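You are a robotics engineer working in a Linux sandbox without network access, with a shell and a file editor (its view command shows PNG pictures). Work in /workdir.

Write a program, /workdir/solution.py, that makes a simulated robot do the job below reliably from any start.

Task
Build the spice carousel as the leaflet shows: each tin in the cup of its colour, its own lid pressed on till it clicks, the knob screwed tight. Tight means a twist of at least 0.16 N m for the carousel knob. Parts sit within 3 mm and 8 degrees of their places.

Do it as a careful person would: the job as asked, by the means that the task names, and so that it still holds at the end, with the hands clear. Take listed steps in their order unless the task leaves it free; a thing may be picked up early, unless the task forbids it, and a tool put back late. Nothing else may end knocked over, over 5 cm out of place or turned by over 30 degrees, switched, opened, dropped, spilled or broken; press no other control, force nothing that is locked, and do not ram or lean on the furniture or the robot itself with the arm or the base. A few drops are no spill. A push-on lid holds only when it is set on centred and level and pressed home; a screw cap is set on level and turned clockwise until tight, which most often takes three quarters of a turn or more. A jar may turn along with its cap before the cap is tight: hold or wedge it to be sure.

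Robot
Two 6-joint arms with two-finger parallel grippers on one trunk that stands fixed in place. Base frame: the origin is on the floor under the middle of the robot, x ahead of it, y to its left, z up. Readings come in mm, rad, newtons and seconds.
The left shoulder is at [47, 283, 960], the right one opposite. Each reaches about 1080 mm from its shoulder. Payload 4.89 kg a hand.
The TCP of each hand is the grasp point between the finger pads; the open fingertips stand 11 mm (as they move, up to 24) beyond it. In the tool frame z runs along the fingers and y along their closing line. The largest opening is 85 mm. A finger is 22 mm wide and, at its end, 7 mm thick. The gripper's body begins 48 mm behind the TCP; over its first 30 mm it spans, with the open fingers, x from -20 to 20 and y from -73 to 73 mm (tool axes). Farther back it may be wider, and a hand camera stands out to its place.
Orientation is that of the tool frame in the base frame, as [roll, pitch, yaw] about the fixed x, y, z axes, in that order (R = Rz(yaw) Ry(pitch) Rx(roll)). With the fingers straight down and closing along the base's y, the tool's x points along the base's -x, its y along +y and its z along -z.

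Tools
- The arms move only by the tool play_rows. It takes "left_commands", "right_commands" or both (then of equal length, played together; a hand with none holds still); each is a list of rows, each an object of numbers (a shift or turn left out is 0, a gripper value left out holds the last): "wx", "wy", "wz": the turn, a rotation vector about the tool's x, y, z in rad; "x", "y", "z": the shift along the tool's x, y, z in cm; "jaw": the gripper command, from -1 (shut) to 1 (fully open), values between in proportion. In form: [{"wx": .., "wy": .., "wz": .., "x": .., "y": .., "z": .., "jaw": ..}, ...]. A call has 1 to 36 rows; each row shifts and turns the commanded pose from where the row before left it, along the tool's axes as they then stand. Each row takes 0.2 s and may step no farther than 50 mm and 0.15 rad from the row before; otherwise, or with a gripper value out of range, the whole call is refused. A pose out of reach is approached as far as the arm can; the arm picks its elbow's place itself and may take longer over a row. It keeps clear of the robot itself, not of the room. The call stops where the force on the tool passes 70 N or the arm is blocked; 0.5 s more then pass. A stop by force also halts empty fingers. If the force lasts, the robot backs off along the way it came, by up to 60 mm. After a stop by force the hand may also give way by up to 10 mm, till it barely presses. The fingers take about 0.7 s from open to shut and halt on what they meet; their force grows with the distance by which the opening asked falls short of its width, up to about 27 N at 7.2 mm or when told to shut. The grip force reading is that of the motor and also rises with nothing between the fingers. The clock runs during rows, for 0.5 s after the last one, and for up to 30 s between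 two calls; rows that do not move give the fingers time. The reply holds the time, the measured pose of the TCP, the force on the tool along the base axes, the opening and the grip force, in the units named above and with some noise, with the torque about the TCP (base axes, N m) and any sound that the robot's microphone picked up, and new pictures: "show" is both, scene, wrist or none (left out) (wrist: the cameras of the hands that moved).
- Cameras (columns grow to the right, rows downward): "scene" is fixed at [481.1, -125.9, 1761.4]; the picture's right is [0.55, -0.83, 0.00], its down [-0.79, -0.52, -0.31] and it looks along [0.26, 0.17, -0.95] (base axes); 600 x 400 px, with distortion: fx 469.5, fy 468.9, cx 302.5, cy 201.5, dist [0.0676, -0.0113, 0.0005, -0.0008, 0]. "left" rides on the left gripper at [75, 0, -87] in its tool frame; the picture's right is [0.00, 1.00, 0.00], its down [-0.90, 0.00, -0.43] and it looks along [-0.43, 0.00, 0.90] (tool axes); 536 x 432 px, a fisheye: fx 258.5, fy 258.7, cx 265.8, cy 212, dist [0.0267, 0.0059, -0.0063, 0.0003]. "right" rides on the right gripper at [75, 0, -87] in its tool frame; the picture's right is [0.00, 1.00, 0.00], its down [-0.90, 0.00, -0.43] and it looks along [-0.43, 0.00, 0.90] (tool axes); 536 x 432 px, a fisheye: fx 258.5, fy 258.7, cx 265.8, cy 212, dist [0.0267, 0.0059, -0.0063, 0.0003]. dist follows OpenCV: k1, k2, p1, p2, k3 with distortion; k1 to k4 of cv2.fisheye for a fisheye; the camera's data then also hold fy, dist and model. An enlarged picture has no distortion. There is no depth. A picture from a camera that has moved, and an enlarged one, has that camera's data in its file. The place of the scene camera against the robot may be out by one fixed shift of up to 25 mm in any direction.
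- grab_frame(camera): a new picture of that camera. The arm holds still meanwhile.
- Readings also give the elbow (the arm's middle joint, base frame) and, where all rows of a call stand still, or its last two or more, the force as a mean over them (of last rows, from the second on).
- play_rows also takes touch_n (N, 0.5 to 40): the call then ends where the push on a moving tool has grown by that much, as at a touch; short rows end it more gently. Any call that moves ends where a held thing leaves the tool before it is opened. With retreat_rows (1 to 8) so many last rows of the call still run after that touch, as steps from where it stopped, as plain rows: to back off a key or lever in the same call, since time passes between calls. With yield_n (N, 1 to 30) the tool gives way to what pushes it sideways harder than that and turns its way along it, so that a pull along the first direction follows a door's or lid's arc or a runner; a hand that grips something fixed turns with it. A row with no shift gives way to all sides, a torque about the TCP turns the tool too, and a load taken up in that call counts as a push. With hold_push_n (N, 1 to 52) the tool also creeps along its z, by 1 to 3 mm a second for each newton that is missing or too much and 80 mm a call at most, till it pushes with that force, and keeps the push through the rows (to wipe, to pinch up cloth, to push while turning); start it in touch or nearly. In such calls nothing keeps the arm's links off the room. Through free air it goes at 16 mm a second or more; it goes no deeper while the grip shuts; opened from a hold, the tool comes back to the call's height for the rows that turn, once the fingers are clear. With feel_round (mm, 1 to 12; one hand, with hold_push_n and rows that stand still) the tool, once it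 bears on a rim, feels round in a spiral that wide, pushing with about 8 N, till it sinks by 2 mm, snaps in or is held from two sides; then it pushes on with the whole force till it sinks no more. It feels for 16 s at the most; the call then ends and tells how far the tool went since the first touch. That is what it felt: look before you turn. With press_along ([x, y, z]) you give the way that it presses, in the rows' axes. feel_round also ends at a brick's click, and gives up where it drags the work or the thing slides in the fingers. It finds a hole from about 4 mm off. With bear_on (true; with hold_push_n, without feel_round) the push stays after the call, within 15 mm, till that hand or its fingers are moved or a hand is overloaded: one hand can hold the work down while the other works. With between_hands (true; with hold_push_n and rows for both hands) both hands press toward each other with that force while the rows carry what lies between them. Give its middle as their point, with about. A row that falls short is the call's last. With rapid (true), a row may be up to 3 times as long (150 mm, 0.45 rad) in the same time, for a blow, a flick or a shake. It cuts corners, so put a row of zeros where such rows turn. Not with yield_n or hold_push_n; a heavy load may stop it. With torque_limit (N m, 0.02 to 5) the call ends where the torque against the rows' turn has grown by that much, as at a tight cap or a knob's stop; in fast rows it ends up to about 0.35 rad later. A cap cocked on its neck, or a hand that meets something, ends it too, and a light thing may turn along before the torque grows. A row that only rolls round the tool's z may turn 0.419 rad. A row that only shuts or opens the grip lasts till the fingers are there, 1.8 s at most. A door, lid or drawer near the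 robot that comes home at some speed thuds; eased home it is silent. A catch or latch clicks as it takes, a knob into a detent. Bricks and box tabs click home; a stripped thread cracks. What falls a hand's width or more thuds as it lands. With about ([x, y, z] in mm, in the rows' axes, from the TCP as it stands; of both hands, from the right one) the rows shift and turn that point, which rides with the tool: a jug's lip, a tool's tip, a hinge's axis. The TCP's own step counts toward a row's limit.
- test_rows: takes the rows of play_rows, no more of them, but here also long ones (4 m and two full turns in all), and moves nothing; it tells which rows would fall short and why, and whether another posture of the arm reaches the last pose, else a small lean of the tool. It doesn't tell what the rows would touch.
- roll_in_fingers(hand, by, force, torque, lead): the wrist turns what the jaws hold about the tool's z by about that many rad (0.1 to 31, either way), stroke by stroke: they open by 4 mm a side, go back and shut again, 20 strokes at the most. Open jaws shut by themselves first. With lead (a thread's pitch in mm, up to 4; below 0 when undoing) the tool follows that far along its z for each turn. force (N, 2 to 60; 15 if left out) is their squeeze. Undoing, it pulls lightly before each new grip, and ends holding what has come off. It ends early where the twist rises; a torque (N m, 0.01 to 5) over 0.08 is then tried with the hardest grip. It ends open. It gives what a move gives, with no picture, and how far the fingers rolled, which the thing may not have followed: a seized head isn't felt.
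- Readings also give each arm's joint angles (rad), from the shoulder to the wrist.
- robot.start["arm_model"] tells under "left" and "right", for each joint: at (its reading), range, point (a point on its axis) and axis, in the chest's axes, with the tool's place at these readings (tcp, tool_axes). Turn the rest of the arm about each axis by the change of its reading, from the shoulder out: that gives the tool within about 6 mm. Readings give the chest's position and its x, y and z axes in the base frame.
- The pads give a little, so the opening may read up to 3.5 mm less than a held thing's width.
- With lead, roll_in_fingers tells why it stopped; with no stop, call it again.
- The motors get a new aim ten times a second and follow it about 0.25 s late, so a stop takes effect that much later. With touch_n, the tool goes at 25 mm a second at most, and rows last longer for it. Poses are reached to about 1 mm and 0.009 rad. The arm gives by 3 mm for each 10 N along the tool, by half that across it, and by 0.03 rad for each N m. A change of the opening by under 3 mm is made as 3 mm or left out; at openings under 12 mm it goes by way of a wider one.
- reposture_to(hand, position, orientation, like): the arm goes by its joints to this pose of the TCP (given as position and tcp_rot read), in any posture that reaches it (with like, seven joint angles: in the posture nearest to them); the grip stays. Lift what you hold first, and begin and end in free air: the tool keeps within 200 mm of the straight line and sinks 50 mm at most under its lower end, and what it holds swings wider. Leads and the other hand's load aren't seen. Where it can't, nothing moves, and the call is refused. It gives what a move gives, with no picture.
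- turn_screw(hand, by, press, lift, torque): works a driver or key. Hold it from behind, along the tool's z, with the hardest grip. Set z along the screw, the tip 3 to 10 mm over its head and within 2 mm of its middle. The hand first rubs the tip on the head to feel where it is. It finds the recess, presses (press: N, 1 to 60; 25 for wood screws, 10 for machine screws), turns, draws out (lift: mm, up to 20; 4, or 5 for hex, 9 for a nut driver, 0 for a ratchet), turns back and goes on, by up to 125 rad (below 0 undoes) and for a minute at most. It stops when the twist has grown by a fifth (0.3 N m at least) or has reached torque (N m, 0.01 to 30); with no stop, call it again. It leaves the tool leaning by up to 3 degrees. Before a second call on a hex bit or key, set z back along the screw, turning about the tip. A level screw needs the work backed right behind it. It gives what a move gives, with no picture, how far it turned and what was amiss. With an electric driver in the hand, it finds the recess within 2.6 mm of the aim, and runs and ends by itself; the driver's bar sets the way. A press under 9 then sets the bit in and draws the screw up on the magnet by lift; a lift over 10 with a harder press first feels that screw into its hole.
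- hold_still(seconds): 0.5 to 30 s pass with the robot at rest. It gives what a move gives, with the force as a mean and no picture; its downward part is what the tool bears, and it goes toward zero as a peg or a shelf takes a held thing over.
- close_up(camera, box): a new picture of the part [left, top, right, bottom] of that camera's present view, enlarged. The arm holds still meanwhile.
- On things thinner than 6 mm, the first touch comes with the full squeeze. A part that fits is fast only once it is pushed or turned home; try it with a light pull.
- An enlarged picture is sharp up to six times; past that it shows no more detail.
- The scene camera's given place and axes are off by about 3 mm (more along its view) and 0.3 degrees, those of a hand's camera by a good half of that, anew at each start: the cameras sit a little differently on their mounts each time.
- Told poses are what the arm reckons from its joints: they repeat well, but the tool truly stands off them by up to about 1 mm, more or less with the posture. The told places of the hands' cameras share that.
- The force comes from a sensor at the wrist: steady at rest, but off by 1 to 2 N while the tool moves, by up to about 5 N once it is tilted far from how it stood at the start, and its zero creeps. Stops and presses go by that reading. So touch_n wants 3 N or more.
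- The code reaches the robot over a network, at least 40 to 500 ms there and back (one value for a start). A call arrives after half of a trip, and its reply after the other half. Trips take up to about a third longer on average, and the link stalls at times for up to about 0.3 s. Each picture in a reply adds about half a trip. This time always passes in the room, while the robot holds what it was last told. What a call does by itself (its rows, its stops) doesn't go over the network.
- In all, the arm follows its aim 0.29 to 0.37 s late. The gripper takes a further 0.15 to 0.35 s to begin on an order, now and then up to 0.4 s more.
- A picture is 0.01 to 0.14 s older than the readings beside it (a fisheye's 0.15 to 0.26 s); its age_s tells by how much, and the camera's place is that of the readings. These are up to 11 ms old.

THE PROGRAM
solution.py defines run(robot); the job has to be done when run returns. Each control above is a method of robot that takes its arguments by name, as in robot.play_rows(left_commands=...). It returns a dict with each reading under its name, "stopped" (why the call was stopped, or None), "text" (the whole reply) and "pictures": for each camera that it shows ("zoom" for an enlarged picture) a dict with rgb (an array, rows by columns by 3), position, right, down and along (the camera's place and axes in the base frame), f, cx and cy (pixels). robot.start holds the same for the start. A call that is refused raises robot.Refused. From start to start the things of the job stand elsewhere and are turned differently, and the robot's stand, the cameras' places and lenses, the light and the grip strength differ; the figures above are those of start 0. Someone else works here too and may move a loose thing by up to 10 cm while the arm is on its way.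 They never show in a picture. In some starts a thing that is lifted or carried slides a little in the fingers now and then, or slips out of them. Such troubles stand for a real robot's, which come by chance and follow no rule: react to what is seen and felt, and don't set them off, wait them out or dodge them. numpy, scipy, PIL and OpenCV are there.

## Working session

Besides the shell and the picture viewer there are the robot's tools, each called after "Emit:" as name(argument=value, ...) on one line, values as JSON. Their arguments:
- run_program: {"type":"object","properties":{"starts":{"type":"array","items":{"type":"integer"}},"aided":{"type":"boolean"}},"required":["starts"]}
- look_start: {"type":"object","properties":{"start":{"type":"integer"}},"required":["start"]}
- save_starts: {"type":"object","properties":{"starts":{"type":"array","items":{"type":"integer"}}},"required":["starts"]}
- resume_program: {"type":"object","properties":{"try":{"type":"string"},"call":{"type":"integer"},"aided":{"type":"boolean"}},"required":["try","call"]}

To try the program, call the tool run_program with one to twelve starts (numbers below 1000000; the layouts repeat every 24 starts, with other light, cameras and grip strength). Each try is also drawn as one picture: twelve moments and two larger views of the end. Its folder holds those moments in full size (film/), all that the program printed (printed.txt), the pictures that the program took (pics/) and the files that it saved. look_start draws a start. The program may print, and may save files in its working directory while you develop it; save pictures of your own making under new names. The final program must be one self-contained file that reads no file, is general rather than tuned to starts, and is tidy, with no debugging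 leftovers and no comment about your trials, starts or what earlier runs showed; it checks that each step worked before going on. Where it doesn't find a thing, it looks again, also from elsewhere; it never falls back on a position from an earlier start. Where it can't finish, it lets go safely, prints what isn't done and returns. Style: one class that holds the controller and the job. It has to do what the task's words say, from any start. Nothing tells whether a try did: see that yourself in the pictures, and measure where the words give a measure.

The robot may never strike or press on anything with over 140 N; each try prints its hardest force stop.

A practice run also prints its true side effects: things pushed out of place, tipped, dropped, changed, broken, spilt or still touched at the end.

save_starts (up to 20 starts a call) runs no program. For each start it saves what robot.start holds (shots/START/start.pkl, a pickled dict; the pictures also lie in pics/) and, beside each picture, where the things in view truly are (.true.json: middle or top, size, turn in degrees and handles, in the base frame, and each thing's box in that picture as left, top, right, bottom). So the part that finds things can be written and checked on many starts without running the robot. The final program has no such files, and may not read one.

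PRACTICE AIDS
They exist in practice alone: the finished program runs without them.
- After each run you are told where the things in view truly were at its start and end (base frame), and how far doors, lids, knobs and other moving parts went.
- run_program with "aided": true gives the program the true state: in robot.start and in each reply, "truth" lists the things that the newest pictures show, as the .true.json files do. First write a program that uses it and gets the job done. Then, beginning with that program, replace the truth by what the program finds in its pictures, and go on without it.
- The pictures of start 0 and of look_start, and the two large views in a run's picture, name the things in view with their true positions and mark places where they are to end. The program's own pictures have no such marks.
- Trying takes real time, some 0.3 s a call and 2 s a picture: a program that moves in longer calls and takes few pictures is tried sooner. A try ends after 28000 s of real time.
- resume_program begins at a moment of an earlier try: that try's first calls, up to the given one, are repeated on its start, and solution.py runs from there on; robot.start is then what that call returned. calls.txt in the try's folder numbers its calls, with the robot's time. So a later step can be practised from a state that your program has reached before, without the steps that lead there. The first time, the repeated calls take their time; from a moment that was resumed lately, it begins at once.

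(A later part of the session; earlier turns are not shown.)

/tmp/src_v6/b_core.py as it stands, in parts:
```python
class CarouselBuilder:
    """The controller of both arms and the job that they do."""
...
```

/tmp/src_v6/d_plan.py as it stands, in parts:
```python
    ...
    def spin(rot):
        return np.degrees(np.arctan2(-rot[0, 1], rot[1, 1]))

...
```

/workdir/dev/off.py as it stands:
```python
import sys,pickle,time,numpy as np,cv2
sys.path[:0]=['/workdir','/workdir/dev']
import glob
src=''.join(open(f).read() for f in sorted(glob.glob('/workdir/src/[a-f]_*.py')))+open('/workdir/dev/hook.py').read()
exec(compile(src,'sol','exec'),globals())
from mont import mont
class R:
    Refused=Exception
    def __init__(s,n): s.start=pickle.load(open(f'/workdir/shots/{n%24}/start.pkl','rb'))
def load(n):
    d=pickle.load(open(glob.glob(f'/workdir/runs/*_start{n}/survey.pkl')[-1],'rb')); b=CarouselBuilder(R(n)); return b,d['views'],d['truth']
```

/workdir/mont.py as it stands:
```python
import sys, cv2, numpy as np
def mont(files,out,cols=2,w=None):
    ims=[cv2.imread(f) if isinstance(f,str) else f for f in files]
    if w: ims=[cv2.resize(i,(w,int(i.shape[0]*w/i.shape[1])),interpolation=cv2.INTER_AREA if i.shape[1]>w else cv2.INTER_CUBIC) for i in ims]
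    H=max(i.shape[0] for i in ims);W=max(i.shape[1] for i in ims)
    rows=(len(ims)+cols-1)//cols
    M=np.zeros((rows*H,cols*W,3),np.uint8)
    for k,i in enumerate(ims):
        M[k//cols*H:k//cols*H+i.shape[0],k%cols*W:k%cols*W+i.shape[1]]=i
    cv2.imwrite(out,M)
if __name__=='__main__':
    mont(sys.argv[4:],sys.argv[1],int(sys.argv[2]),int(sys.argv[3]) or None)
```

View /workdir/pics/m1.png

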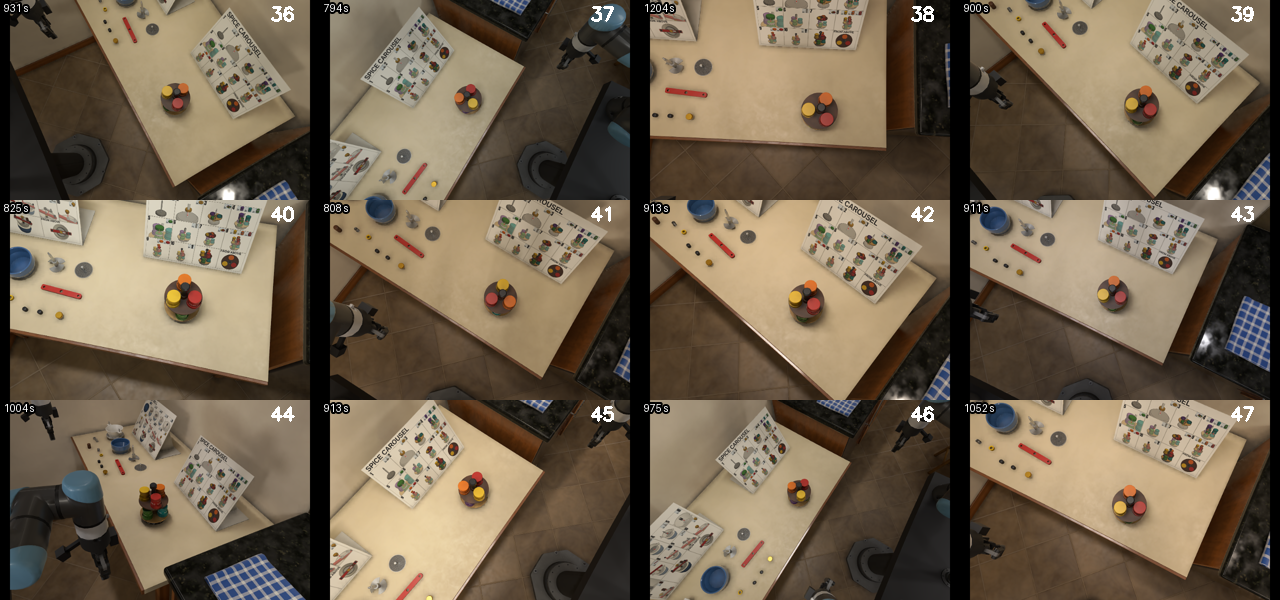

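Emit:
run_program(starts=[168,169,170,171,172,173,174,175,176,177,178,179])

```text
start 168: the program ran to its end; ended at 963 s after 362 calls; force stops 0; side effects: none; picture: runs/035_start168/film.png
truly, at the start (base frame, mm): carousel foot middle [836.0, 12.0, 816.0], turned -63.0 degrees; thrust washer middle [767.0, -80.0, 744.0], turned 124.0 degrees; spacer tube middle [587.0, -71.0, 765.0], turned -125.0 degrees; herb deck middle [864.0, -204.0, 755.0], turned -139.0 degrees; thyme tin middle [782.0, 363.0, 764.0], turned -147.0 degrees; sage tin middle [625.0, 6.0, 766.0], turned -45.0 degrees; basil tin middle [681.0, -73.0, 766.0], turned -126.0 degrees; spice deck middle [867.0, 238.0, 755.0], turned -70.0 degrees; chili tin middle [721.0, 154.0, 764.0], turned 87.0 degrees; annatto tin middle [676.0, 403.0, 764.0], turned 84.0 degrees; mustard tin middle [696.0, -203.0, 766.0], turned 144.0 degrees; green tin lid middle [645.0, 126.0, 746.0], turned -141.0 degrees; red tin lid middle [654.0, 289.0, 746.0], turned -61.0 degrees; orange tin lid middle [585.0, 172.0, 746.0], turned -133.0 degrees; carousel knob middle [628.0, -140.0, 754.0], turned -107.0 degrees; thumb nut middle [665.0, 490.0, 751.0], turned -91.0 degrees
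truly, at the end (base frame, mm): carousel foot middle [775.0, 33.0, 816.0], turned -67.0 degrees; thrust washer middle [775.0, 32.0, 762.0], turned 50.0 degrees; spacer tube middle [774.0, 33.0, 822.0], turned -128.0 degrees; herb deck middle [776.0, 33.0, 782.0], turned -122.0 degrees; thyme tin middle [741.0, 55.0, 797.0], turned -151.0 degrees; sage tin middle [774.0, -9.0, 799.0], turned -49.0 degrees; basil tin middle [813.0, 53.0, 799.0], turned -131.0 degrees; spice deck middle [774.0, 33.0, 862.0], turned -119.0 degrees; chili tin middle [739.0, 12.0, 877.0], turned 86.0 degrees; annatto tin middle [812.0, 13.0, 877.0], turned 82.0 degrees; mustard tin middle [773.0, 76.0, 879.0], turned 142.0 degrees; green tin lid middle [741.0, 55.0, 819.0], turned -146.0 degrees; red tin lid middle [739.0, 12.0, 899.0], turned -57.0 degrees; orange tin lid middle [812.0, 13.0, 899.0], turned -133.0 degrees; carousel knob middle [775.0, 33.0, 910.0], turned -134.0 degrees; thumb nut middle [665.0, 490.0, 751.0], turned -91.0 degrees
Mishap at the step with the spice deck: the spice deck slipped out of the fingers.
The knob bears a twist of 0.27 N m.
The carousel is built.

start 169: the program ran to its end; ended at 890 s after 375 calls; force stops 0; side effects: none; picture: runs/035_start169/film.png
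truly, at the start (base frame, mm): carousel foot middle [903.0, 10.0, 816.0], turned -91.0 degrees; thrust washer middle [722.0, -106.0, 744.0], turned -96.0 degrees; spacer tube middle [685.0, -172.0, 765.0], turned 61.0 degrees; herb deck middle [940.0, -206.0, 755.0], turned 46.0 degrees; thyme tin middle [863.0, 366.0, 764.0], turned 17.0 degrees; sage tin middle [769.0, -202.0, 766.0], turned 122.0 degrees; basil tin middle [685.0, 46.0, 766.0], turned 132.0 degrees; spice deck middle [936.0, 227.0, 755.0], turned -76.0 degrees; chili tin middle [740.0, 130.0, 764.0], turned -134.0 degrees; annatto tin middle [809.0, 308.0, 764.0], turned 95.0 degrees; mustard tin middle [655.0, -234.0, 766.0], turned 164.0 degrees; green tin lid middle [731.0, 274.0, 746.0], turned 33.0 degrees; red tin lid middle [775.0, 404.0, 746.0], turned -97.0 degrees; orange tin lid middle [674.0, 221.0, 746.0], turned -180.0 degrees; carousel knob middle [790.0, -106.0, 754.0], turned 145.0 degrees; thumb nut middle [736.0, 490.0, 751.0], turned -91.0 degrees
truly, at the end (base frame, mm): carousel foot middle [790.0, 15.0, 816.0], turned -123.0 degrees; thrust washer middle [790.0, 15.0, 762.0], turned -111.0 degrees; spacer tube middle [790.0, 15.0, 822.0], turned 30.0 degrees; herb deck middle [790.0, 15.0, 782.0], turned 45.0 degrees; thyme tin middle [819.0, -14.0, 797.0], turned -15.0 degrees; sage tin middle [801.0, 55.0, 799.0], turned 110.0 degrees; basil tin middle [750.0, 5.0, 799.0], turned 100.0 degrees; spice deck middle [790.0, 14.0, 862.0], turned 46.0 degrees; chili tin middle [829.0, 25.0, 877.0], turned -144.0 degrees; annatto tin middle [760.0, 43.0, 877.0], turned 64.0 degrees; mustard tin middle [779.0, -27.0, 879.0], turned 133.0 degrees; green tin lid middle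 [819.0, -14.0, 819.0], turned 1.0 degrees; red tin lid middle [829.0, 25.0, 899.0], turned -127.0 degrees; orange tin lid middle [760.0, 43.0, 899.0], turned 149.0 degrees; carousel knob middle [790.0, 15.0, 910.0], turned 130.0 degrees; thumb nut middle [736.0, 490.0, 751.0], turned -91.0 degrees
Mishap at the step with the washer: the washer has slid too far in the fingers.
The knob bears a twist of 0.28 N m.
The carousel is built.

start 170: the program ran to its end; ended at 953 s after 348 calls; force stops 0; side effects: none; picture: runs/035_start170/film.png
truly, at the start (base frame, mm): carousel foot middle [894.0, 103.0, 816.0], turned -77.0 degrees; thrust washer middle [716.0, -48.0, 744.0], turned -48.0 degrees; spacer tube middle [691.0, -111.0, 765.0], turned 172.0 degrees; herb deck middle [930.0, -113.0, 755.0], turned -76.0 degrees; thyme tin middle [769.0, 433.0, 764.0], turned -94.0 degrees; sage tin middle [795.0, -186.0, 766.0], turned -63.0 degrees; basil tin middle [828.0, -12.0, 766.0], turned 139.0 degrees; spice deck middle [936.0, 297.0, 755.0], turned -76.0 degrees; chili tin middle [694.0, 161.0, 764.0], turned 41.0 degrees; annatto tin middle [838.0, 390.0, 764.0], turned -42.0 degrees; mustard tin middle [793.0, -91.0, 766.0], turned -91.0 degrees; green tin lid middle [775.0, 234.0, 746.0], turned 123.0 degrees; red tin lid middle [681.0, 512.0, 746.0], turned 48.0 degrees; orange tin lid middle [721.0, 41.0, 746.0], turned -17.0 degrees; carousel knob middle [706.0, -175.0, 754.0], turned 36.0 degrees; thumb nut middle [735.0, 561.0, 751.0], turned -91.0 degrees
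truly, at the end (base frame, mm): carousel foot middle [798.0, 111.0, 816.0], turned -81.0 degrees; thrust washer middle [797.0, 111.0, 762.0], turned -51.0 degrees; spacer tube middle [797.0, 111.0, 822.0], turned 167.0 degrees; herb deck middle [798.0, 111.0, 782.0], turned -60.0 degrees; thyme tin middle [761.0, 90.0, 797.0], turned -97.0 degrees; sage tin middle [834.0, 90.0, 799.0], turned 94.0 degrees; basil tin middle [799.0, 153.0, 799.0], turned 134.0 degrees; spice deck middle [798.0, 111.0, 862.0], turned -61.0 degrees; chili tin middle [797.0, 69.0, 877.0], turned 35.0 degrees; annatto tin middle [833.0, 131.0, 877.0], turned -46.0 degrees; mustard tin middle [762.0, 134.0, 879.0], turned -95.0 degrees; green tin lid middle [761.0, 90.0, 819.0], turned 140.0 degrees; red tin lid middle [797.0, 69.0, 899.0], turned 43.0 degrees; orange tin lid middle [833.0, 131.0, 899.0], turned -22.0 degrees; carousel knob middle [798.0, 111.0, 910.0], turned -30.0 degrees; thumb nut middle [735.0, 561.0, 751.0], turned -91.0 degrees
The knob bears a twist of 0.28 N m.
The carousel is built.

start 171: the program ran to its end; ended at 1080 s after 400 calls; force stops 0; side effects: none; picture: runs/035_start171/film.png
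truly, at the start (base frame, mm): carousel foot middle [903.0, 93.0, 816.0], turned -91.0 degrees; thrust washer middle [718.0, -51.0, 744.0], turned -44.0 degrees; spacer tube middle [694.0, -94.0, 765.0], turned -139.0 degrees; herb deck middle [930.0, -113.0, 755.0], turned -76.0 degrees; thyme tin middle [703.0, 221.0, 764.0], turned -63.0 degrees; sage tin middle [770.0, -180.0, 766.0], turned -99.0 degrees; basil tin middle [777.0, 17.0, 766.0], turned 13.0 degrees; spice deck middle [918.0, 307.0, 755.0], turned -61.0 degrees; chili tin middle [716.0, 61.0, 764.0], turned -35.0 degrees; annatto tin middle [750.0, 342.0, 764.0], turned 37.0 degrees; mustard tin middle [799.0, -87.0, 766.0], turned -76.0 degrees; green tin lid middle [670.0, 140.0, 746.0], turned 89.0 degrees; red tin lid middle [698.0, 434.0, 746.0], turned -41.0 degrees; orange tin lid middle [796.0, 243.0, 746.0], turned -130.0 degrees; carousel knob middle [697.0, -154.0, 754.0], turned 47.0 degrees; thumb nut middle [736.0, 560.0, 751.0], turned -91.0 degrees
truly, at the end (base frame, mm): carousel foot middle [786.0, 133.0, 816.0], turned -109.0 degrees; thrust washer middle [786.0, 133.0, 762.0], turned -93.0 degrees; spacer tube middle [785.0, 132.0, 822.0], turned -157.0 degrees; herb deck middle [786.0, 133.0, 782.0], turned -63.0 degrees; thyme tin middle [749.0, 114.0, 797.0], turned -79.0 degrees; sage tin middle [822.0, 111.0, 799.0], turned 4.0 degrees; basil tin middle [788.0, 174.0, 799.0], turned -4.0 degrees; spice deck middle [785.0, 132.0, 862.0], turned -63.0 degrees; chili tin middle [783.0, 90.0, 877.0], turned -114.0 degrees; annatto tin middle [823.0, 152.0, 877.0], turned 20.0 degrees; mustard tin middle [750.0, 155.0, 879.0], turned -94.0 degrees; green tin lid middle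 [749.0, 114.0, 819.0], turned 90.0 degrees; red tin lid middle [783.0, 90.0, 899.0], turned -59.0 degrees; orange tin lid middle [823.0, 152.0, 899.0], turned -130.0 degrees; carousel knob middle [786.0, 133.0, 910.0], turned 85.0 degrees; thumb nut middle [736.0, 560.0, 751.0], turned -91.0 degrees
Mishap at the step with the spice deck: the spice deck slipped out of the fingers.
Mishap at the step with the red tin: the red tin has slid too far in the fingers.
The knob bears a twist of 0.28 N m.
The carousel is built.

start 172: the program ran to its end; ended at 1007 s after 410 calls; force stops 0; side effects: none; picture: runs/035_start172/film.png
truly, at the start (base frame, mm): carousel foot middle [848.0, -13.0, 816.0], turned -93.0 degrees; thrust washer middle [743.0, -92.0, 744.0], turned -33.0 degrees; spacer tube middle [719.0, 14.0, 765.0], turned -75.0 degrees; herb deck middle [895.0, -219.0, 755.0], turned -76.0 degrees; thyme tin middle [699.0, 226.0, 764.0], turned -3.0 degrees; sage tin middle [793.0, -330.0, 766.0], turned 18.0 degrees; basil tin middle [679.0, -27.0, 766.0], turned -124.0 degrees; spice deck middle [898.0, 184.0, 755.0], turned -60.0 degrees; chili tin middle [770.0, -154.0, 764.0], turned 45.0 degrees; annatto tin middle [836.0, 329.0, 764.0], turned 142.0 degrees; mustard tin middle [715.0, -251.0, 766.0], turned -97.0 degrees; green tin lid middle [625.0, 39.0, 746.0], turned 176.0 degrees; red tin lid middle [707.0, 92.0, 746.0], turned -125.0 degrees; orange tin lid middle [656.0, 150.0, 746.0], turned -48.0 degrees; carousel knob middle [635.0, -294.0, 754.0], turned -121.0 degrees; thumb nut middle [700.0, 454.0, 751.0], turned -91.0 degrees
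truly, at the end (base frame, mm): carousel foot middle [805.0, 31.0, 816.0], turned -110.0 degrees; thrust washer middle [805.0, 31.0, 762.0], turned -21.0 degrees; spacer tube middle [804.0, 31.0, 822.0], turned -94.0 degrees; herb deck middle [805.0, 31.0, 782.0], turned -53.0 degrees; thyme tin middle [771.0, 6.0, 797.0], turned -42.0 degrees; sage tin middle [843.0, 15.0, 799.0], turned 63.0 degrees; basil tin middle [800.0, 72.0, 799.0], turned -151.0 degrees; spice deck middle [804.0, 31.0, 862.0], turned -59.0 degrees; chili tin middle [803.0, -12.0, 877.0], turned 20.0 degrees; annatto tin middle [839.0, 52.0, 877.0], turned 112.0 degrees; mustard tin middle [766.0, 51.0, 879.0], turned -120.0 degrees; green tin lid middle [771.0, 6.0, 819.0], turned 156.0 degrees; red tin lid middle [803.0, -12.0, 899.0], turned -141.0 degrees; orange tin lid middle [839.0, 52.0, 899.0], turned -65.0 degrees; carousel knob middle [805.0, 31.0, 910.0], turned -139.0 degrees; thumb nut middle [700.0, 454.0, 751.0], turned -91.0 degrees
Mishap at the step with the red lid: the fingers missed the red lid.
Mishap at the step with the red lid: the red lid has slid too far in the fingers.
The knob bears a twist of 0.28 N m.
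The carousel is built.

start 173: the program ran to its end; ended at 911 s after 347 calls; force stops 0; side effects: none; picture: runs/035_start173/film.png
truly, at the start (base frame, mm): carousel foot middle [928.0, -31.0, 816.0], turned -94.0 degrees; thrust washer middle [790.0, 15.0, 744.0], turned -160.0 degrees; spacer tube middle [737.0, -307.0, 765.0], turned -19.0 degrees; herb deck middle [943.0, -255.0, 755.0], turned 131.0 degrees; thyme tin middle [819.0, 193.0, 764.0], turned -83.0 degrees; sage tin middle [825.0, -311.0, 766.0], turned -113.0 degrees; basil tin middle [758.0, -66.0, 766.0], turned 84.0 degrees; spice deck middle [972.0, 191.0, 755.0], turned -76.0 degrees; chili tin middle [714.0, -152.0, 764.0], turned -90.0 degrees; annatto tin middle [917.0, 344.0, 764.0], turned 49.0 degrees; mustard tin middle [859.0, -155.0, 766.0], turned -31.0 degrees; green tin lid middle [848.0, 96.0, 746.0], turned 44.0 degrees; red tin lid middle [748.0, 260.0, 746.0], turned -91.0 degrees; orange tin lid middle [797.0, 361.0, 746.0], turned -174.0 degrees; carousel knob middle [767.0, -247.0, 754.0], turned 154.0 degrees
truly, at the end (base frame, mm): carousel foot middle [762.0, 38.0, 816.0], turned -101.0 degrees; spacer tube middle [761.0, 38.0, 822.0], turned -15.0 degrees; herb deck middle [762.0, 38.0, 782.0], turned 154.0 degrees; thyme tin middle [781.0, 75.0, 797.0], turned -100.0 degrees; sage tin middle [720.0, 34.0, 799.0], turned -89.0 degrees; basil tin middle [786.0, 3.0, 799.0], turned 47.0 degrees; spice deck middle [762.0, 38.0, 862.0], turned 155.0 degrees; chili tin middle [739.0, 72.0, 877.0], turned -95.0 degrees; annatto tin middle [744.0, 0.0, 877.0], turned -15.0 degrees; mustard tin middle [804.0, 42.0, 879.0], turned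 -36.0 degrees; green tin lid middle [781.0, 75.0, 819.0], turned 48.0 degrees; red tin lid middle [739.0, 72.0, 899.0], turned -94.0 degrees; orange tin lid middle [744.0, 0.0, 899.0], turned -179.0 degrees; carousel knob middle [762.0, 38.0, 910.0], turned 161.0 degrees
The knob bears a twist of 0.28 N m.
The carousel is built.

start 174: the program ran to its end; ended at 768 s after 331 calls; force stops 0; side effects: none; picture: runs/035_start174/film.png
truly, at the start (base frame, mm): carousel foot middle [880.0, -50.0, 816.0], turned -136.0 degrees; thrust washer middle [738.0, -120.0, 744.0], turned 104.0 degrees; spacer tube middle [781.0, -287.0, 765.0], turned -135.0 degrees; herb deck middle [1001.0, -183.0, 755.0], turned -76.0 degrees; thyme tin middle [899.0, 189.0, 764.0], turned 115.0 degrees; sage tin middle [861.0, -252.0, 766.0], turned 99.0 degrees; basil tin middle [832.0, 129.0, 766.0], turned -143.0 degrees; spice deck middle [1024.0, 260.0, 755.0], turned -127.0 degrees; chili tin middle [739.0, 127.0, 764.0], turned -148.0 degrees; annatto tin middle [860.0, 273.0, 764.0], turned 118.0 degrees; mustard tin middle [803.0, -163.0, 766.0], turned 138.0 degrees; green tin lid middle [785.0, 62.0, 746.0], turned -146.0 degrees; red tin lid middle [782.0, 339.0, 746.0], turned 112.0 degrees; orange tin lid middle [799.0, 209.0, 746.0], turned -66.0 degrees; carousel knob middle [736.0, -242.0, 754.0], turned -122.0 degrees; thumb nut middle [806.0, 490.0, 751.0], turned -91.0 degrees
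truly, at the end (base frame, mm): carousel foot middle [798.0, -41.0, 816.0], turned -139.0 degrees; thrust washer middle [798.0, -41.0, 762.0], turned 100.0 degrees; spacer tube middle [797.0, -40.0, 822.0], turned -108.0 degrees; herb deck middle [798.0, -41.0, 782.0], turned -67.0 degrees; thyme tin middle [760.0, -57.0, 797.0], turned 114.0 degrees; sage tin middle [832.0, -66.0, 799.0], turned 98.0 degrees; basil tin middle [805.0, 1.0, 799.0], turned -144.0 degrees; spice deck middle [797.0, -41.0, 862.0], turned -67.0 degrees; chili tin middle [792.0, -82.0, 877.0], turned -150.0 degrees; annatto tin middle [835.0, -24.0, 877.0], turned 116.0 degrees; mustard tin middle [764.0, -16.0, 879.0], turned 136.0 degrees; green tin lid middle [760.0, -57.0, 819.0], turned -87.0 degrees; red tin lid middle [792.0, -82.0, 899.0], turned 109.0 degrees; orange tin lid middle [835.0, -24.0, 899.0], turned -67.0 degrees; carousel knob middle [798.0, -41.0, 910.0], turned -141.0 degrees
The knob bears a twist of 0.30 N m.
The carousel is built.

start 175: the program ran to its end; ended at 948 s after 398 calls; force stops 0; side effects: none; picture: runs/035_start175/film.png
truly, at the start (base frame, mm): carousel foot middle [868.0, -13.0, 816.0], turned -91.0 degrees; thrust washer middle [714.0, -121.0, 744.0], turned -50.0 degrees; spacer tube middle [663.0, 231.0, 765.0], turned -62.0 degrees; herb deck middle [895.0, -219.0, 755.0], turned -76.0 degrees; thyme tin middle [761.0, 358.0, 764.0], turned 115.0 degrees; sage tin middle [740.0, -272.0, 766.0], turned -28.0 degrees; basil tin middle [676.0, -51.0, 766.0], turned -60.0 degrees; spice deck middle [827.0, 187.0, 755.0], turned -62.0 degrees; chili tin middle [633.0, 38.0, 764.0], turned 6.0 degrees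; annatto tin middle [726.0, 273.0, 764.0], turned -168.0 degrees; mustard tin middle [788.0, -131.0, 766.0], turned 126.0 degrees; green tin lid middle [696.0, 81.0, 746.0], turned -121.0 degrees; red tin lid middle [672.0, 392.0, 746.0], turned -117.0 degrees; orange tin lid middle [729.0, 15.0, 746.0], turned 44.0 degrees; carousel knob middle [682.0, -332.0, 754.0], turned 163.0 degrees; thumb nut middle [700.0, 454.0, 751.0], turned -91.0 degrees
truly, at the end (base frame, mm): carousel foot middle [815.0, -34.0, 816.0], turned -97.0 degrees; thrust washer middle [816.0, -34.0, 762.0], turned -55.0 degrees; spacer tube middle [815.0, -34.0, 822.0], turned -69.0 degrees; herb deck middle [815.0, -34.0, 782.0], turned -71.0 degrees; thyme tin middle [776.0, -47.0, 797.0], turned 110.0 degrees; sage tin middle [847.0, -61.0, 799.0], turned -33.0 degrees; basil tin middle [824.0, 7.0, 799.0], turned -64.0 degrees; spice deck middle [815.0, -34.0, 862.0], turned -71.0 degrees; chili tin middle [807.0, -75.0, 877.0], turned -1.0 degrees; annatto tin middle [855.0, -21.0, 877.0], turned -174.0 degrees; mustard tin middle [783.0, -6.0, 879.0], turned 81.0 degrees; green tin lid middle [776.0, -47.0, 819.0], turned -117.0 degrees; red tin lid middle [807.0, -75.0, 899.0], turned -143.0 degrees; orange tin lid middle [855.0, -21.0, 899.0], turned 49.0 degrees; carousel knob middle [815.0, -34.0, 910.0], turned -1.0 degrees; thumb nut middle [700.0, 454.0, 751.0], turned -91.0 degrees
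Mishap at the step with the spice deck: the spice deck is not where it was seen.
Mishap at the step with the knob: the knob is not where it was seen.
The knob bears a twist of 0.26 N m.
The carousel is built.

start 176: the program ran to its end; ended at 797 s after 327 calls; force stops 0; side effects: none; picture: runs/035_start176/film.png
truly, at the start (base frame, mm): carousel foot middle [868.0, -13.0, 816.0], turned -91.0 degrees; thrust washer middle [653.0, -53.0, 744.0], turned 124.0 degrees; spacer tube middle [694.0, -91.0, 765.0], turned 88.0 degrees; herb deck middle [895.0, -219.0, 755.0], turned -76.0 degrees; thyme tin middle [726.0, 158.0, 764.0], turned -149.0 degrees; sage tin middle [738.0, -326.0, 766.0], turned -120.0 degrees; basil tin middle [721.0, -180.0, 766.0], turned 3.0 degrees; spice deck middle [889.0, 217.0, 755.0], turned -82.0 degrees; chili tin middle [791.0, 114.0, 764.0], turned -170.0 degrees; annatto tin middle [733.0, 294.0, 764.0], turned -169.0 degrees; mustard tin middle [676.0, -282.0, 766.0], turned 118.0 degrees; green tin lid middle [735.0, 56.0, 746.0], turned -137.0 degrees; red tin lid middle [653.0, 132.0, 746.0], turned -123.0 degrees; orange tin lid middle [643.0, 249.0, 746.0], turned -169.0 degrees; carousel knob middle [633.0, -205.0, 754.0], turned 140.0 degrees; thumb nut middle [700.0, 454.0, 751.0], turned -91.0 degrees
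truly, at the end (base frame, mm): carousel foot middle [786.0, -46.0, 816.0], turned -96.0 degrees; thrust washer middle [786.0, -46.0, 762.0], turned 118.0 degrees; spacer tube middle [785.0, -47.0, 822.0], turned 82.0 degrees; herb deck middle [786.0, -46.0, 782.0], turned -71.0 degrees; thyme tin middle [748.0, -60.0, 797.0], turned -154.0 degrees; sage tin middle [818.0, -73.0, 799.0], turned 45.0 degrees; basil tin middle [795.0, -5.0, 799.0], turned -1.0 degrees; spice deck middle [785.0, -46.0, 862.0], turned -71.0 degrees; chili tin middle [777.0, -87.0, 877.0], turned -177.0 degrees; annatto tin middle [825.0, -33.0, 877.0], turned -174.0 degrees; mustard tin middle [754.0, -19.0, 879.0], turned 114.0 degrees; green tin lid middle [748.0, -60.0, 819.0], turned 178.0 degrees; red tin lid middle [777.0, -87.0, 899.0], turned -129.0 degrees; orange tin lid middle [825.0, -33.0, 899.0], turned -175.0 degrees; carousel knob middle [786.0, -46.0, 910.0], turned 162.0 degrees; thumb nut middle [700.0, 454.0, 751.0], turned -91.0 degrees
The knob bears a twist of 0.30 N m.
The carousel is built.

start 177: the program ran to its end; ended at 875 s after 386 calls; force stops 0; side effects: none; picture: runs/035_start177/film.png
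truly, at the start (base frame, mm): carousel foot middle [813.0, 106.0, 816.0], turned -93.0 degrees; thrust washer middle [670.0, 76.0, 744.0], turned -106.0 degrees; spacer tube middle [681.0, -139.0, 765.0], turned -36.0 degrees; herb deck middle [859.0, -113.0, 755.0], turned -76.0 degrees; thyme tin middle [730.0, 389.0, 764.0], turned 95.0 degrees; sage tin middle [739.0, -201.0, 766.0], turned 10.0 degrees; basil tin middle [603.0, -149.0, 766.0], turned 141.0 degrees; spice deck middle [861.0, 300.0, 755.0], turned -69.0 degrees; chili tin middle [694.0, 185.0, 764.0], turned -113.0 degrees; annatto tin middle [644.0, 249.0, 764.0], turned 75.0 degrees; mustard tin middle [700.0, -26.0, 766.0], turned 174.0 degrees; green tin lid middle [610.0, 116.0, 746.0], turned 149.0 degrees; red tin lid middle [632.0, 430.0, 746.0], turned 53.0 degrees; orange tin lid middle [611.0, 350.0, 746.0], turned -137.0 degrees; carousel knob middle [639.0, -92.0, 754.0], turned -39.0 degrees; thumb nut middle [665.0, 561.0, 751.0], turned -91.0 degrees
truly, at the end (base frame, mm): carousel foot middle [781.0, 56.0, 816.0], turned -100.0 degrees; thrust washer middle [781.0, 56.0, 762.0], turned -109.0 degrees; spacer tube middle [781.0, 56.0, 822.0], turned -40.0 degrees; herb deck middle [782.0, 56.0, 782.0], turned -59.0 degrees; thyme tin middle [746.0, 35.0, 797.0], turned 92.0 degrees; sage tin middle [819.0, 36.0, 799.0], turned -83.0 degrees; basil tin middle [781.0, 98.0, 799.0], turned 118.0 degrees; spice deck middle [781.0, 56.0, 862.0], turned -58.0 degrees; chili tin middle [783.0, 14.0, 877.0], turned -117.0 degrees; annatto tin middle [817.0, 78.0, 877.0], turned 72.0 degrees; mustard tin middle [743.0, 76.0, 879.0], turned 170.0 degrees; green tin lid middle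 [746.0, 35.0, 819.0], turned 145.0 degrees; red tin lid middle [783.0, 14.0, 899.0], turned 49.0 degrees; orange tin lid middle [817.0, 78.0, 899.0], turned -142.0 degrees; carousel knob middle [781.0, 56.0, 910.0], turned -20.0 degrees; thumb nut middle [665.0, 561.0, 751.0], turned -91.0 degrees
Mishap at the step with the washer: the foot is not where it was left.
The knob bears a twist of 0.30 N m.
The carousel is built.

start 178: the program ran to its end; ended at 818 s after 335 calls; force stops 0; side effects: none; picture: runs/035_start178/film.png
truly, at the start (base frame, mm): carousel foot middle [836.0, 65.0, 816.0], turned -85.0 degrees; thrust washer middle [748.0, -197.0, 744.0], turned -58.0 degrees; spacer tube middle [635.0, -40.0, 765.0], turned -14.0 degrees; herb deck middle [911.0, -190.0, 755.0], turned 137.0 degrees; thyme tin middle [789.0, 401.0, 764.0], turned -144.0 degrees; sage tin middle [686.0, -105.0, 766.0], turned -10.0 degrees; basil tin middle [715.0, -17.0, 766.0], turned 81.0 degrees; spice deck middle [891.0, 273.0, 755.0], turned -61.0 degrees; chili tin middle [655.0, 334.0, 764.0], turned -57.0 degrees; annatto tin middle [733.0, 167.0, 764.0], turned -149.0 degrees; mustard tin middle [815.0, -93.0, 766.0], turned -99.0 degrees; green tin lid middle [670.0, 122.0, 746.0], turned 6.0 degrees; red tin lid middle [644.0, 439.0, 746.0], turned 43.0 degrees; orange tin lid middle [659.0, 240.0, 746.0], turned 31.0 degrees; carousel knob middle [646.0, -178.0, 754.0], turned -72.0 degrees; thumb nut middle [700.0, 525.0, 751.0], turned -91.0 degrees
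truly, at the end (base frame, mm): carousel foot middle [786.0, 70.0, 816.0], turned -134.0 degrees; thrust washer middle [786.0, 71.0, 762.0], turned -108.0 degrees; spacer tube middle [785.0, 70.0, 822.0], turned -61.0 degrees; herb deck middle [785.0, 70.0, 782.0], turned 147.0 degrees; thyme tin middle [808.0, 105.0, 797.0], turned 167.0 degrees; sage tin middle [744.0, 72.0, 799.0], turned -59.0 degrees; basil tin middle [805.0, 32.0, 799.0], turned 32.0 degrees; spice deck middle [786.0, 71.0, 862.0], turned 151.0 degrees; chili tin middle [766.0, 107.0, 877.0], turned -107.0 degrees; annatto tin middle [766.0, 35.0, 877.0], turned 167.0 degrees; mustard tin middle [829.0, 71.0, 879.0], turned -145.0 degrees; green tin lid middle [808.0, 105.0, 819.0], turned -62.0 degrees; red tin lid middle [766.0, 107.0, 899.0], turned -3.0 degrees; orange tin lid middle [766.0, 35.0, 899.0], turned -20.0 degrees; carousel knob middle [786.0, 70.0, 910.0], turned -178.0 degrees; thumb nut middle [700.0, 525.0, 751.0], turned -91.0 degrees
The knob bears a twist of 0.28 N m.
The carousel is built.

start 179: the program ran to its end; ended at 865 s after 368 calls; force stops 0; side effects: none; picture: runs/035_start179/film.png
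truly, at the start (base frame, mm): carousel foot middle [868.0, -13.0, 816.0], turned -91.0 degrees; thrust washer middle [730.0, 17.0, 744.0], turned -137.0 degrees; spacer tube middle [688.0, 89.0, 765.0], turned 175.0 degrees; herb deck middle [895.0, -219.0, 755.0], turned -76.0 degrees; thyme tin middle [720.0, 144.0, 764.0], turned -78.0 degrees; sage tin middle [719.0, -158.0, 766.0], turned 49.0 degrees; basil tin middle [676.0, -78.0, 766.0], turned 5.0 degrees; spice deck middle [901.0, 191.0, 755.0], turned -76.0 degrees; chili tin middle [774.0, 72.0, 764.0], turned -57.0 degrees; annatto tin middle [752.0, 245.0, 764.0], turned 84.0 degrees; mustard tin middle [638.0, 5.0, 766.0], turned 123.0 degrees; green tin lid middle [782.0, -113.0, 746.0], turned 26.0 degrees; red tin lid middle [789.0, 316.0, 746.0], turned 21.0 degrees; orange tin lid middle [639.0, 235.0, 746.0], turned -38.0 degrees; carousel knob middle [660.0, -305.0, 754.0], turned -15.0 degrees; thumb nut middle [700.0, 454.0, 751.0], turned -91.0 degrees
truly, at the end (base frame, mm): carousel foot middle [814.0, -15.0, 816.0], turned -124.0 degrees; thrust washer middle [814.0, -15.0, 762.0], turned 161.0 degrees; spacer tube middle [814.0, -15.0, 822.0], turned 142.0 degrees; herb deck middle [815.0, -15.0, 782.0], turned -97.0 degrees; thyme tin middle [773.0, -10.0, 797.0], turned -110.0 degrees; sage tin middle [831.0, -54.0, 799.0], turned 17.0 degrees; basil tin middle [840.0, 17.0, 799.0], turned -26.0 degrees; spice deck middle [814.0, -15.0, 862.0], turned -97.0 degrees; chili tin middle [788.0, -48.0, 877.0], turned -89.0 degrees; annatto tin middle [854.0, -20.0, 877.0], turned 68.0 degrees; mustard tin middle [796.0, 23.0, 879.0], turned 92.0 degrees; green tin lid middle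 [773.0, -10.0, 819.0], turned -7.0 degrees; red tin lid middle [788.0, -48.0, 899.0], turned -18.0 degrees; orange tin lid middle [854.0, -20.0, 899.0], turned -70.0 degrees; carousel knob middle [814.0, -15.0, 910.0], turned -46.0 degrees; thumb nut middle [700.0, 454.0, 751.0], turned -91.0 degrees
Mishap at the step with the orange tin: the orange tin slipped out of the fingers.
The knob bears a twist of 0.29 N m.
The carousel is built.
```

```bash
cd /workdir && python3 - <<'E'
import numpy as np, cv2
ims=[]
for n in range(168,180):
    im=cv2.imread(f'runs/035_start{n}/film.png')[400:600,960:1280].copy(); cv2.putText(im,str(n),(270,20),0,.6,(255,255,255),2); ims.append(im)
cv2.imwrite('pics/m1.png',np.vstack([np.hstack(ims[i:i+4]) for i in (0,4,8)]))
E
cd dev && cat > /tmp/yaws.py <<'E'
import sys; sys.path.insert(0,'/workdir/dev')
from off import *
import os
for d in sorted(glob.glob('/workdir/runs/02[1-4]_*')):
    out=''
    for k in ('spacer','spice_deck','red_tin','orange_tin','yellow_tin','red_lid','orange_lid','knob','end'):
        if not os.path.exists(f'{d}/ck_{k}.pkl'): out+='      -      '; continue
        s,n,T=pickle.load(open(f'{d}/ck_{k}.pkl','rb'))
        if 'herb deck' not in T: break
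        h,sp=T['herb deck']['yaw'],T['spice deck']['yaw']; w=CarouselBuilder.wrapped
        if k=='spacer': h0=h
        eh=w(CarouselBuilder.spin(s['kit']['herb deck'].rot)-150-h)
        out+=f' {w(h-h0):4.1f}/{w(sp-h0):4.1f}  ' if k not in('spacer','spice_deck') else f' {w(h-h0):4.1f}(e{eh:4.1f})'
    if out.strip(' -'): print(d[-12:],out)
E
python3 /tmp/yaws.py
```

```text
/021_start48   0.0(e 0.6)  0.0(e 0.6)  0.0/ 0.0    0.0/ 1.0        -            -            -            -        0.0/ 0.0  
/021_start49   0.0(e-0.2)  0.0(e-0.2)  0.0/ 0.0    0.0/ 0.0    0.0/ 0.0    0.0/ 0.0    0.0/ 0.0    0.0/ 1.0   -31.0/-29.0  
/021_start50   0.0(e-0.6)  0.0(e 0.3)  0.0/ 0.0    0.0/ 0.0    0.0/ 0.0    0.0/-1.0    0.0/-1.0    0.0/ 0.0   -4.0/-5.0  
/021_start56   0.0(e-0.4)  0.0(e 0.4)  0.0/ 0.0    0.0/ 0.0    0.0/ 0.0    0.0/ 0.0    1.0/ 2.0    1.0/ 3.0   -8.0/-6.0  
/022_start51   0.0(e-1.0)  0.0(e 0.1)  0.0/-3.0    0.0/-3.0    0.0/-3.0    0.0/-3.0    0.0/-2.0    0.0/-3.0    0.0/-3.0  
/022_start52   0.0(e 0.0)  0.0(e 0.4)  0.0/ 1.0    0.0/ 1.0    0.0/ 1.0    0.0/ 1.0    0.0/ 2.0    0.0/ 2.0    0.0/ 2.0  
/022_start53   0.0(e 1.1)  0.0(e-0.2)  0.0/ 0.0    0.0/ 0.0    0.0/ 1.0    0.0/ 0.0    0.0/ 1.0    0.0/ 3.0    0.0/ 3.0  
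/022_start54       -            -            -            -            -            -            -            -       124.0/73.0  
/022_start55   0.0(e-1.6)  0.0(e-0.2)  0.0/ 0.0    0.0/ 0.0    0.0/ 0.0    0.0/ 0.0    0.0/ 0.0    0.0/ 1.0    0.0/ 1.0  
/022_start57       -            -            -            -            -            -            -            -       -12.0/-5.0  
/022_start58   0.0(e 0.6)  0.0(e 0.2)  0.0/ 0.0    0.0/ 0.0    0.0/ 0.0    0.0/ 0.0    0.0/ 1.0    0.0/ 2.0    0.0/ 2.0  
/022_start59   0.0(e 0.3)  0.0(e 0.1)  0.0/ 0.0    0.0/ 0.0    0.0/ 0.0    0.0/ 0.0    0.0/ 0.0    0.0/ 1.0    0.0/ 1.0  
/023_start72       -            -            -            -            -            -            -            -       -46.0/-5.0  
/023_start73       -            -            -            -            -            -            -            -       143.0/-11.0  
/023_start74   0.0(e-2.0)  0.0(e-0.7)  0.0/-2.0    0.0/-3.0    0.0/-3.0        -            -            -        0.0/-3.0  
/023_start75       -            -            -            -            -            -            -            -        7.0/22.0  
/023_start76   0.0(e 0.5)  0.0(e 0.5)  0.0/ 1.0    0.0/ 1.0    0.0/ 1.0    0.0/ 0.0        -            -        0.0/ 0.0  
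/023_start77       -            -            -            -            -            -            -            -       178.0/-42.0  
/023_start78       -            -            -            -            -            -            -            -       -21.0/-93.0  
/023_start81       -            -            -            -            -            -            -            -        1.0/-35.0  
024_start100   0.0(e-1.0)  0.0(e-1.0)  0.0/ 0.0    0.0/ 0.0    0.0/-1.0    0.0/-1.0    0.0/-1.0    0.0/-1.0   -18.0/-19.0  
024_start101   0.0(e-1.5)      -            -            -            -            -            -            -        0.0/124.0  
/024_start96   0.0(e 1.0)  0.0(e 0.1)  0.0/-3.0    0.0/-3.0    0.0/-3.0    0.0/-2.0    0.0/-1.0    0.0/ 0.0   -6.0/-6.0  
/024_start97   0.0(e 1.0)  0.0(e-0.2)  0.0/ 0.0    0.0/ 0.0    0.0/ 0.0    0.0/ 0.0    0.0/ 0.0        -        0.0/ 0.0  
/024_start98   0.0(e 0.0)  0.0(e 0.2)  0.0/ 0.0    0.0/ 0.0    0.0/ 0.0    0.0/-1.0    0.0/ 0.0    0.0/ 1.0   -14.0/-13.0  
/024_start99   0.0(e-0.5)  0.0(e 0.1)  0.0/ 0.0    0.0/ 0.0    0.0/ 0.0    0.0/-1.0    0.0/ 1.0        -        0.0/ 1.0  
```

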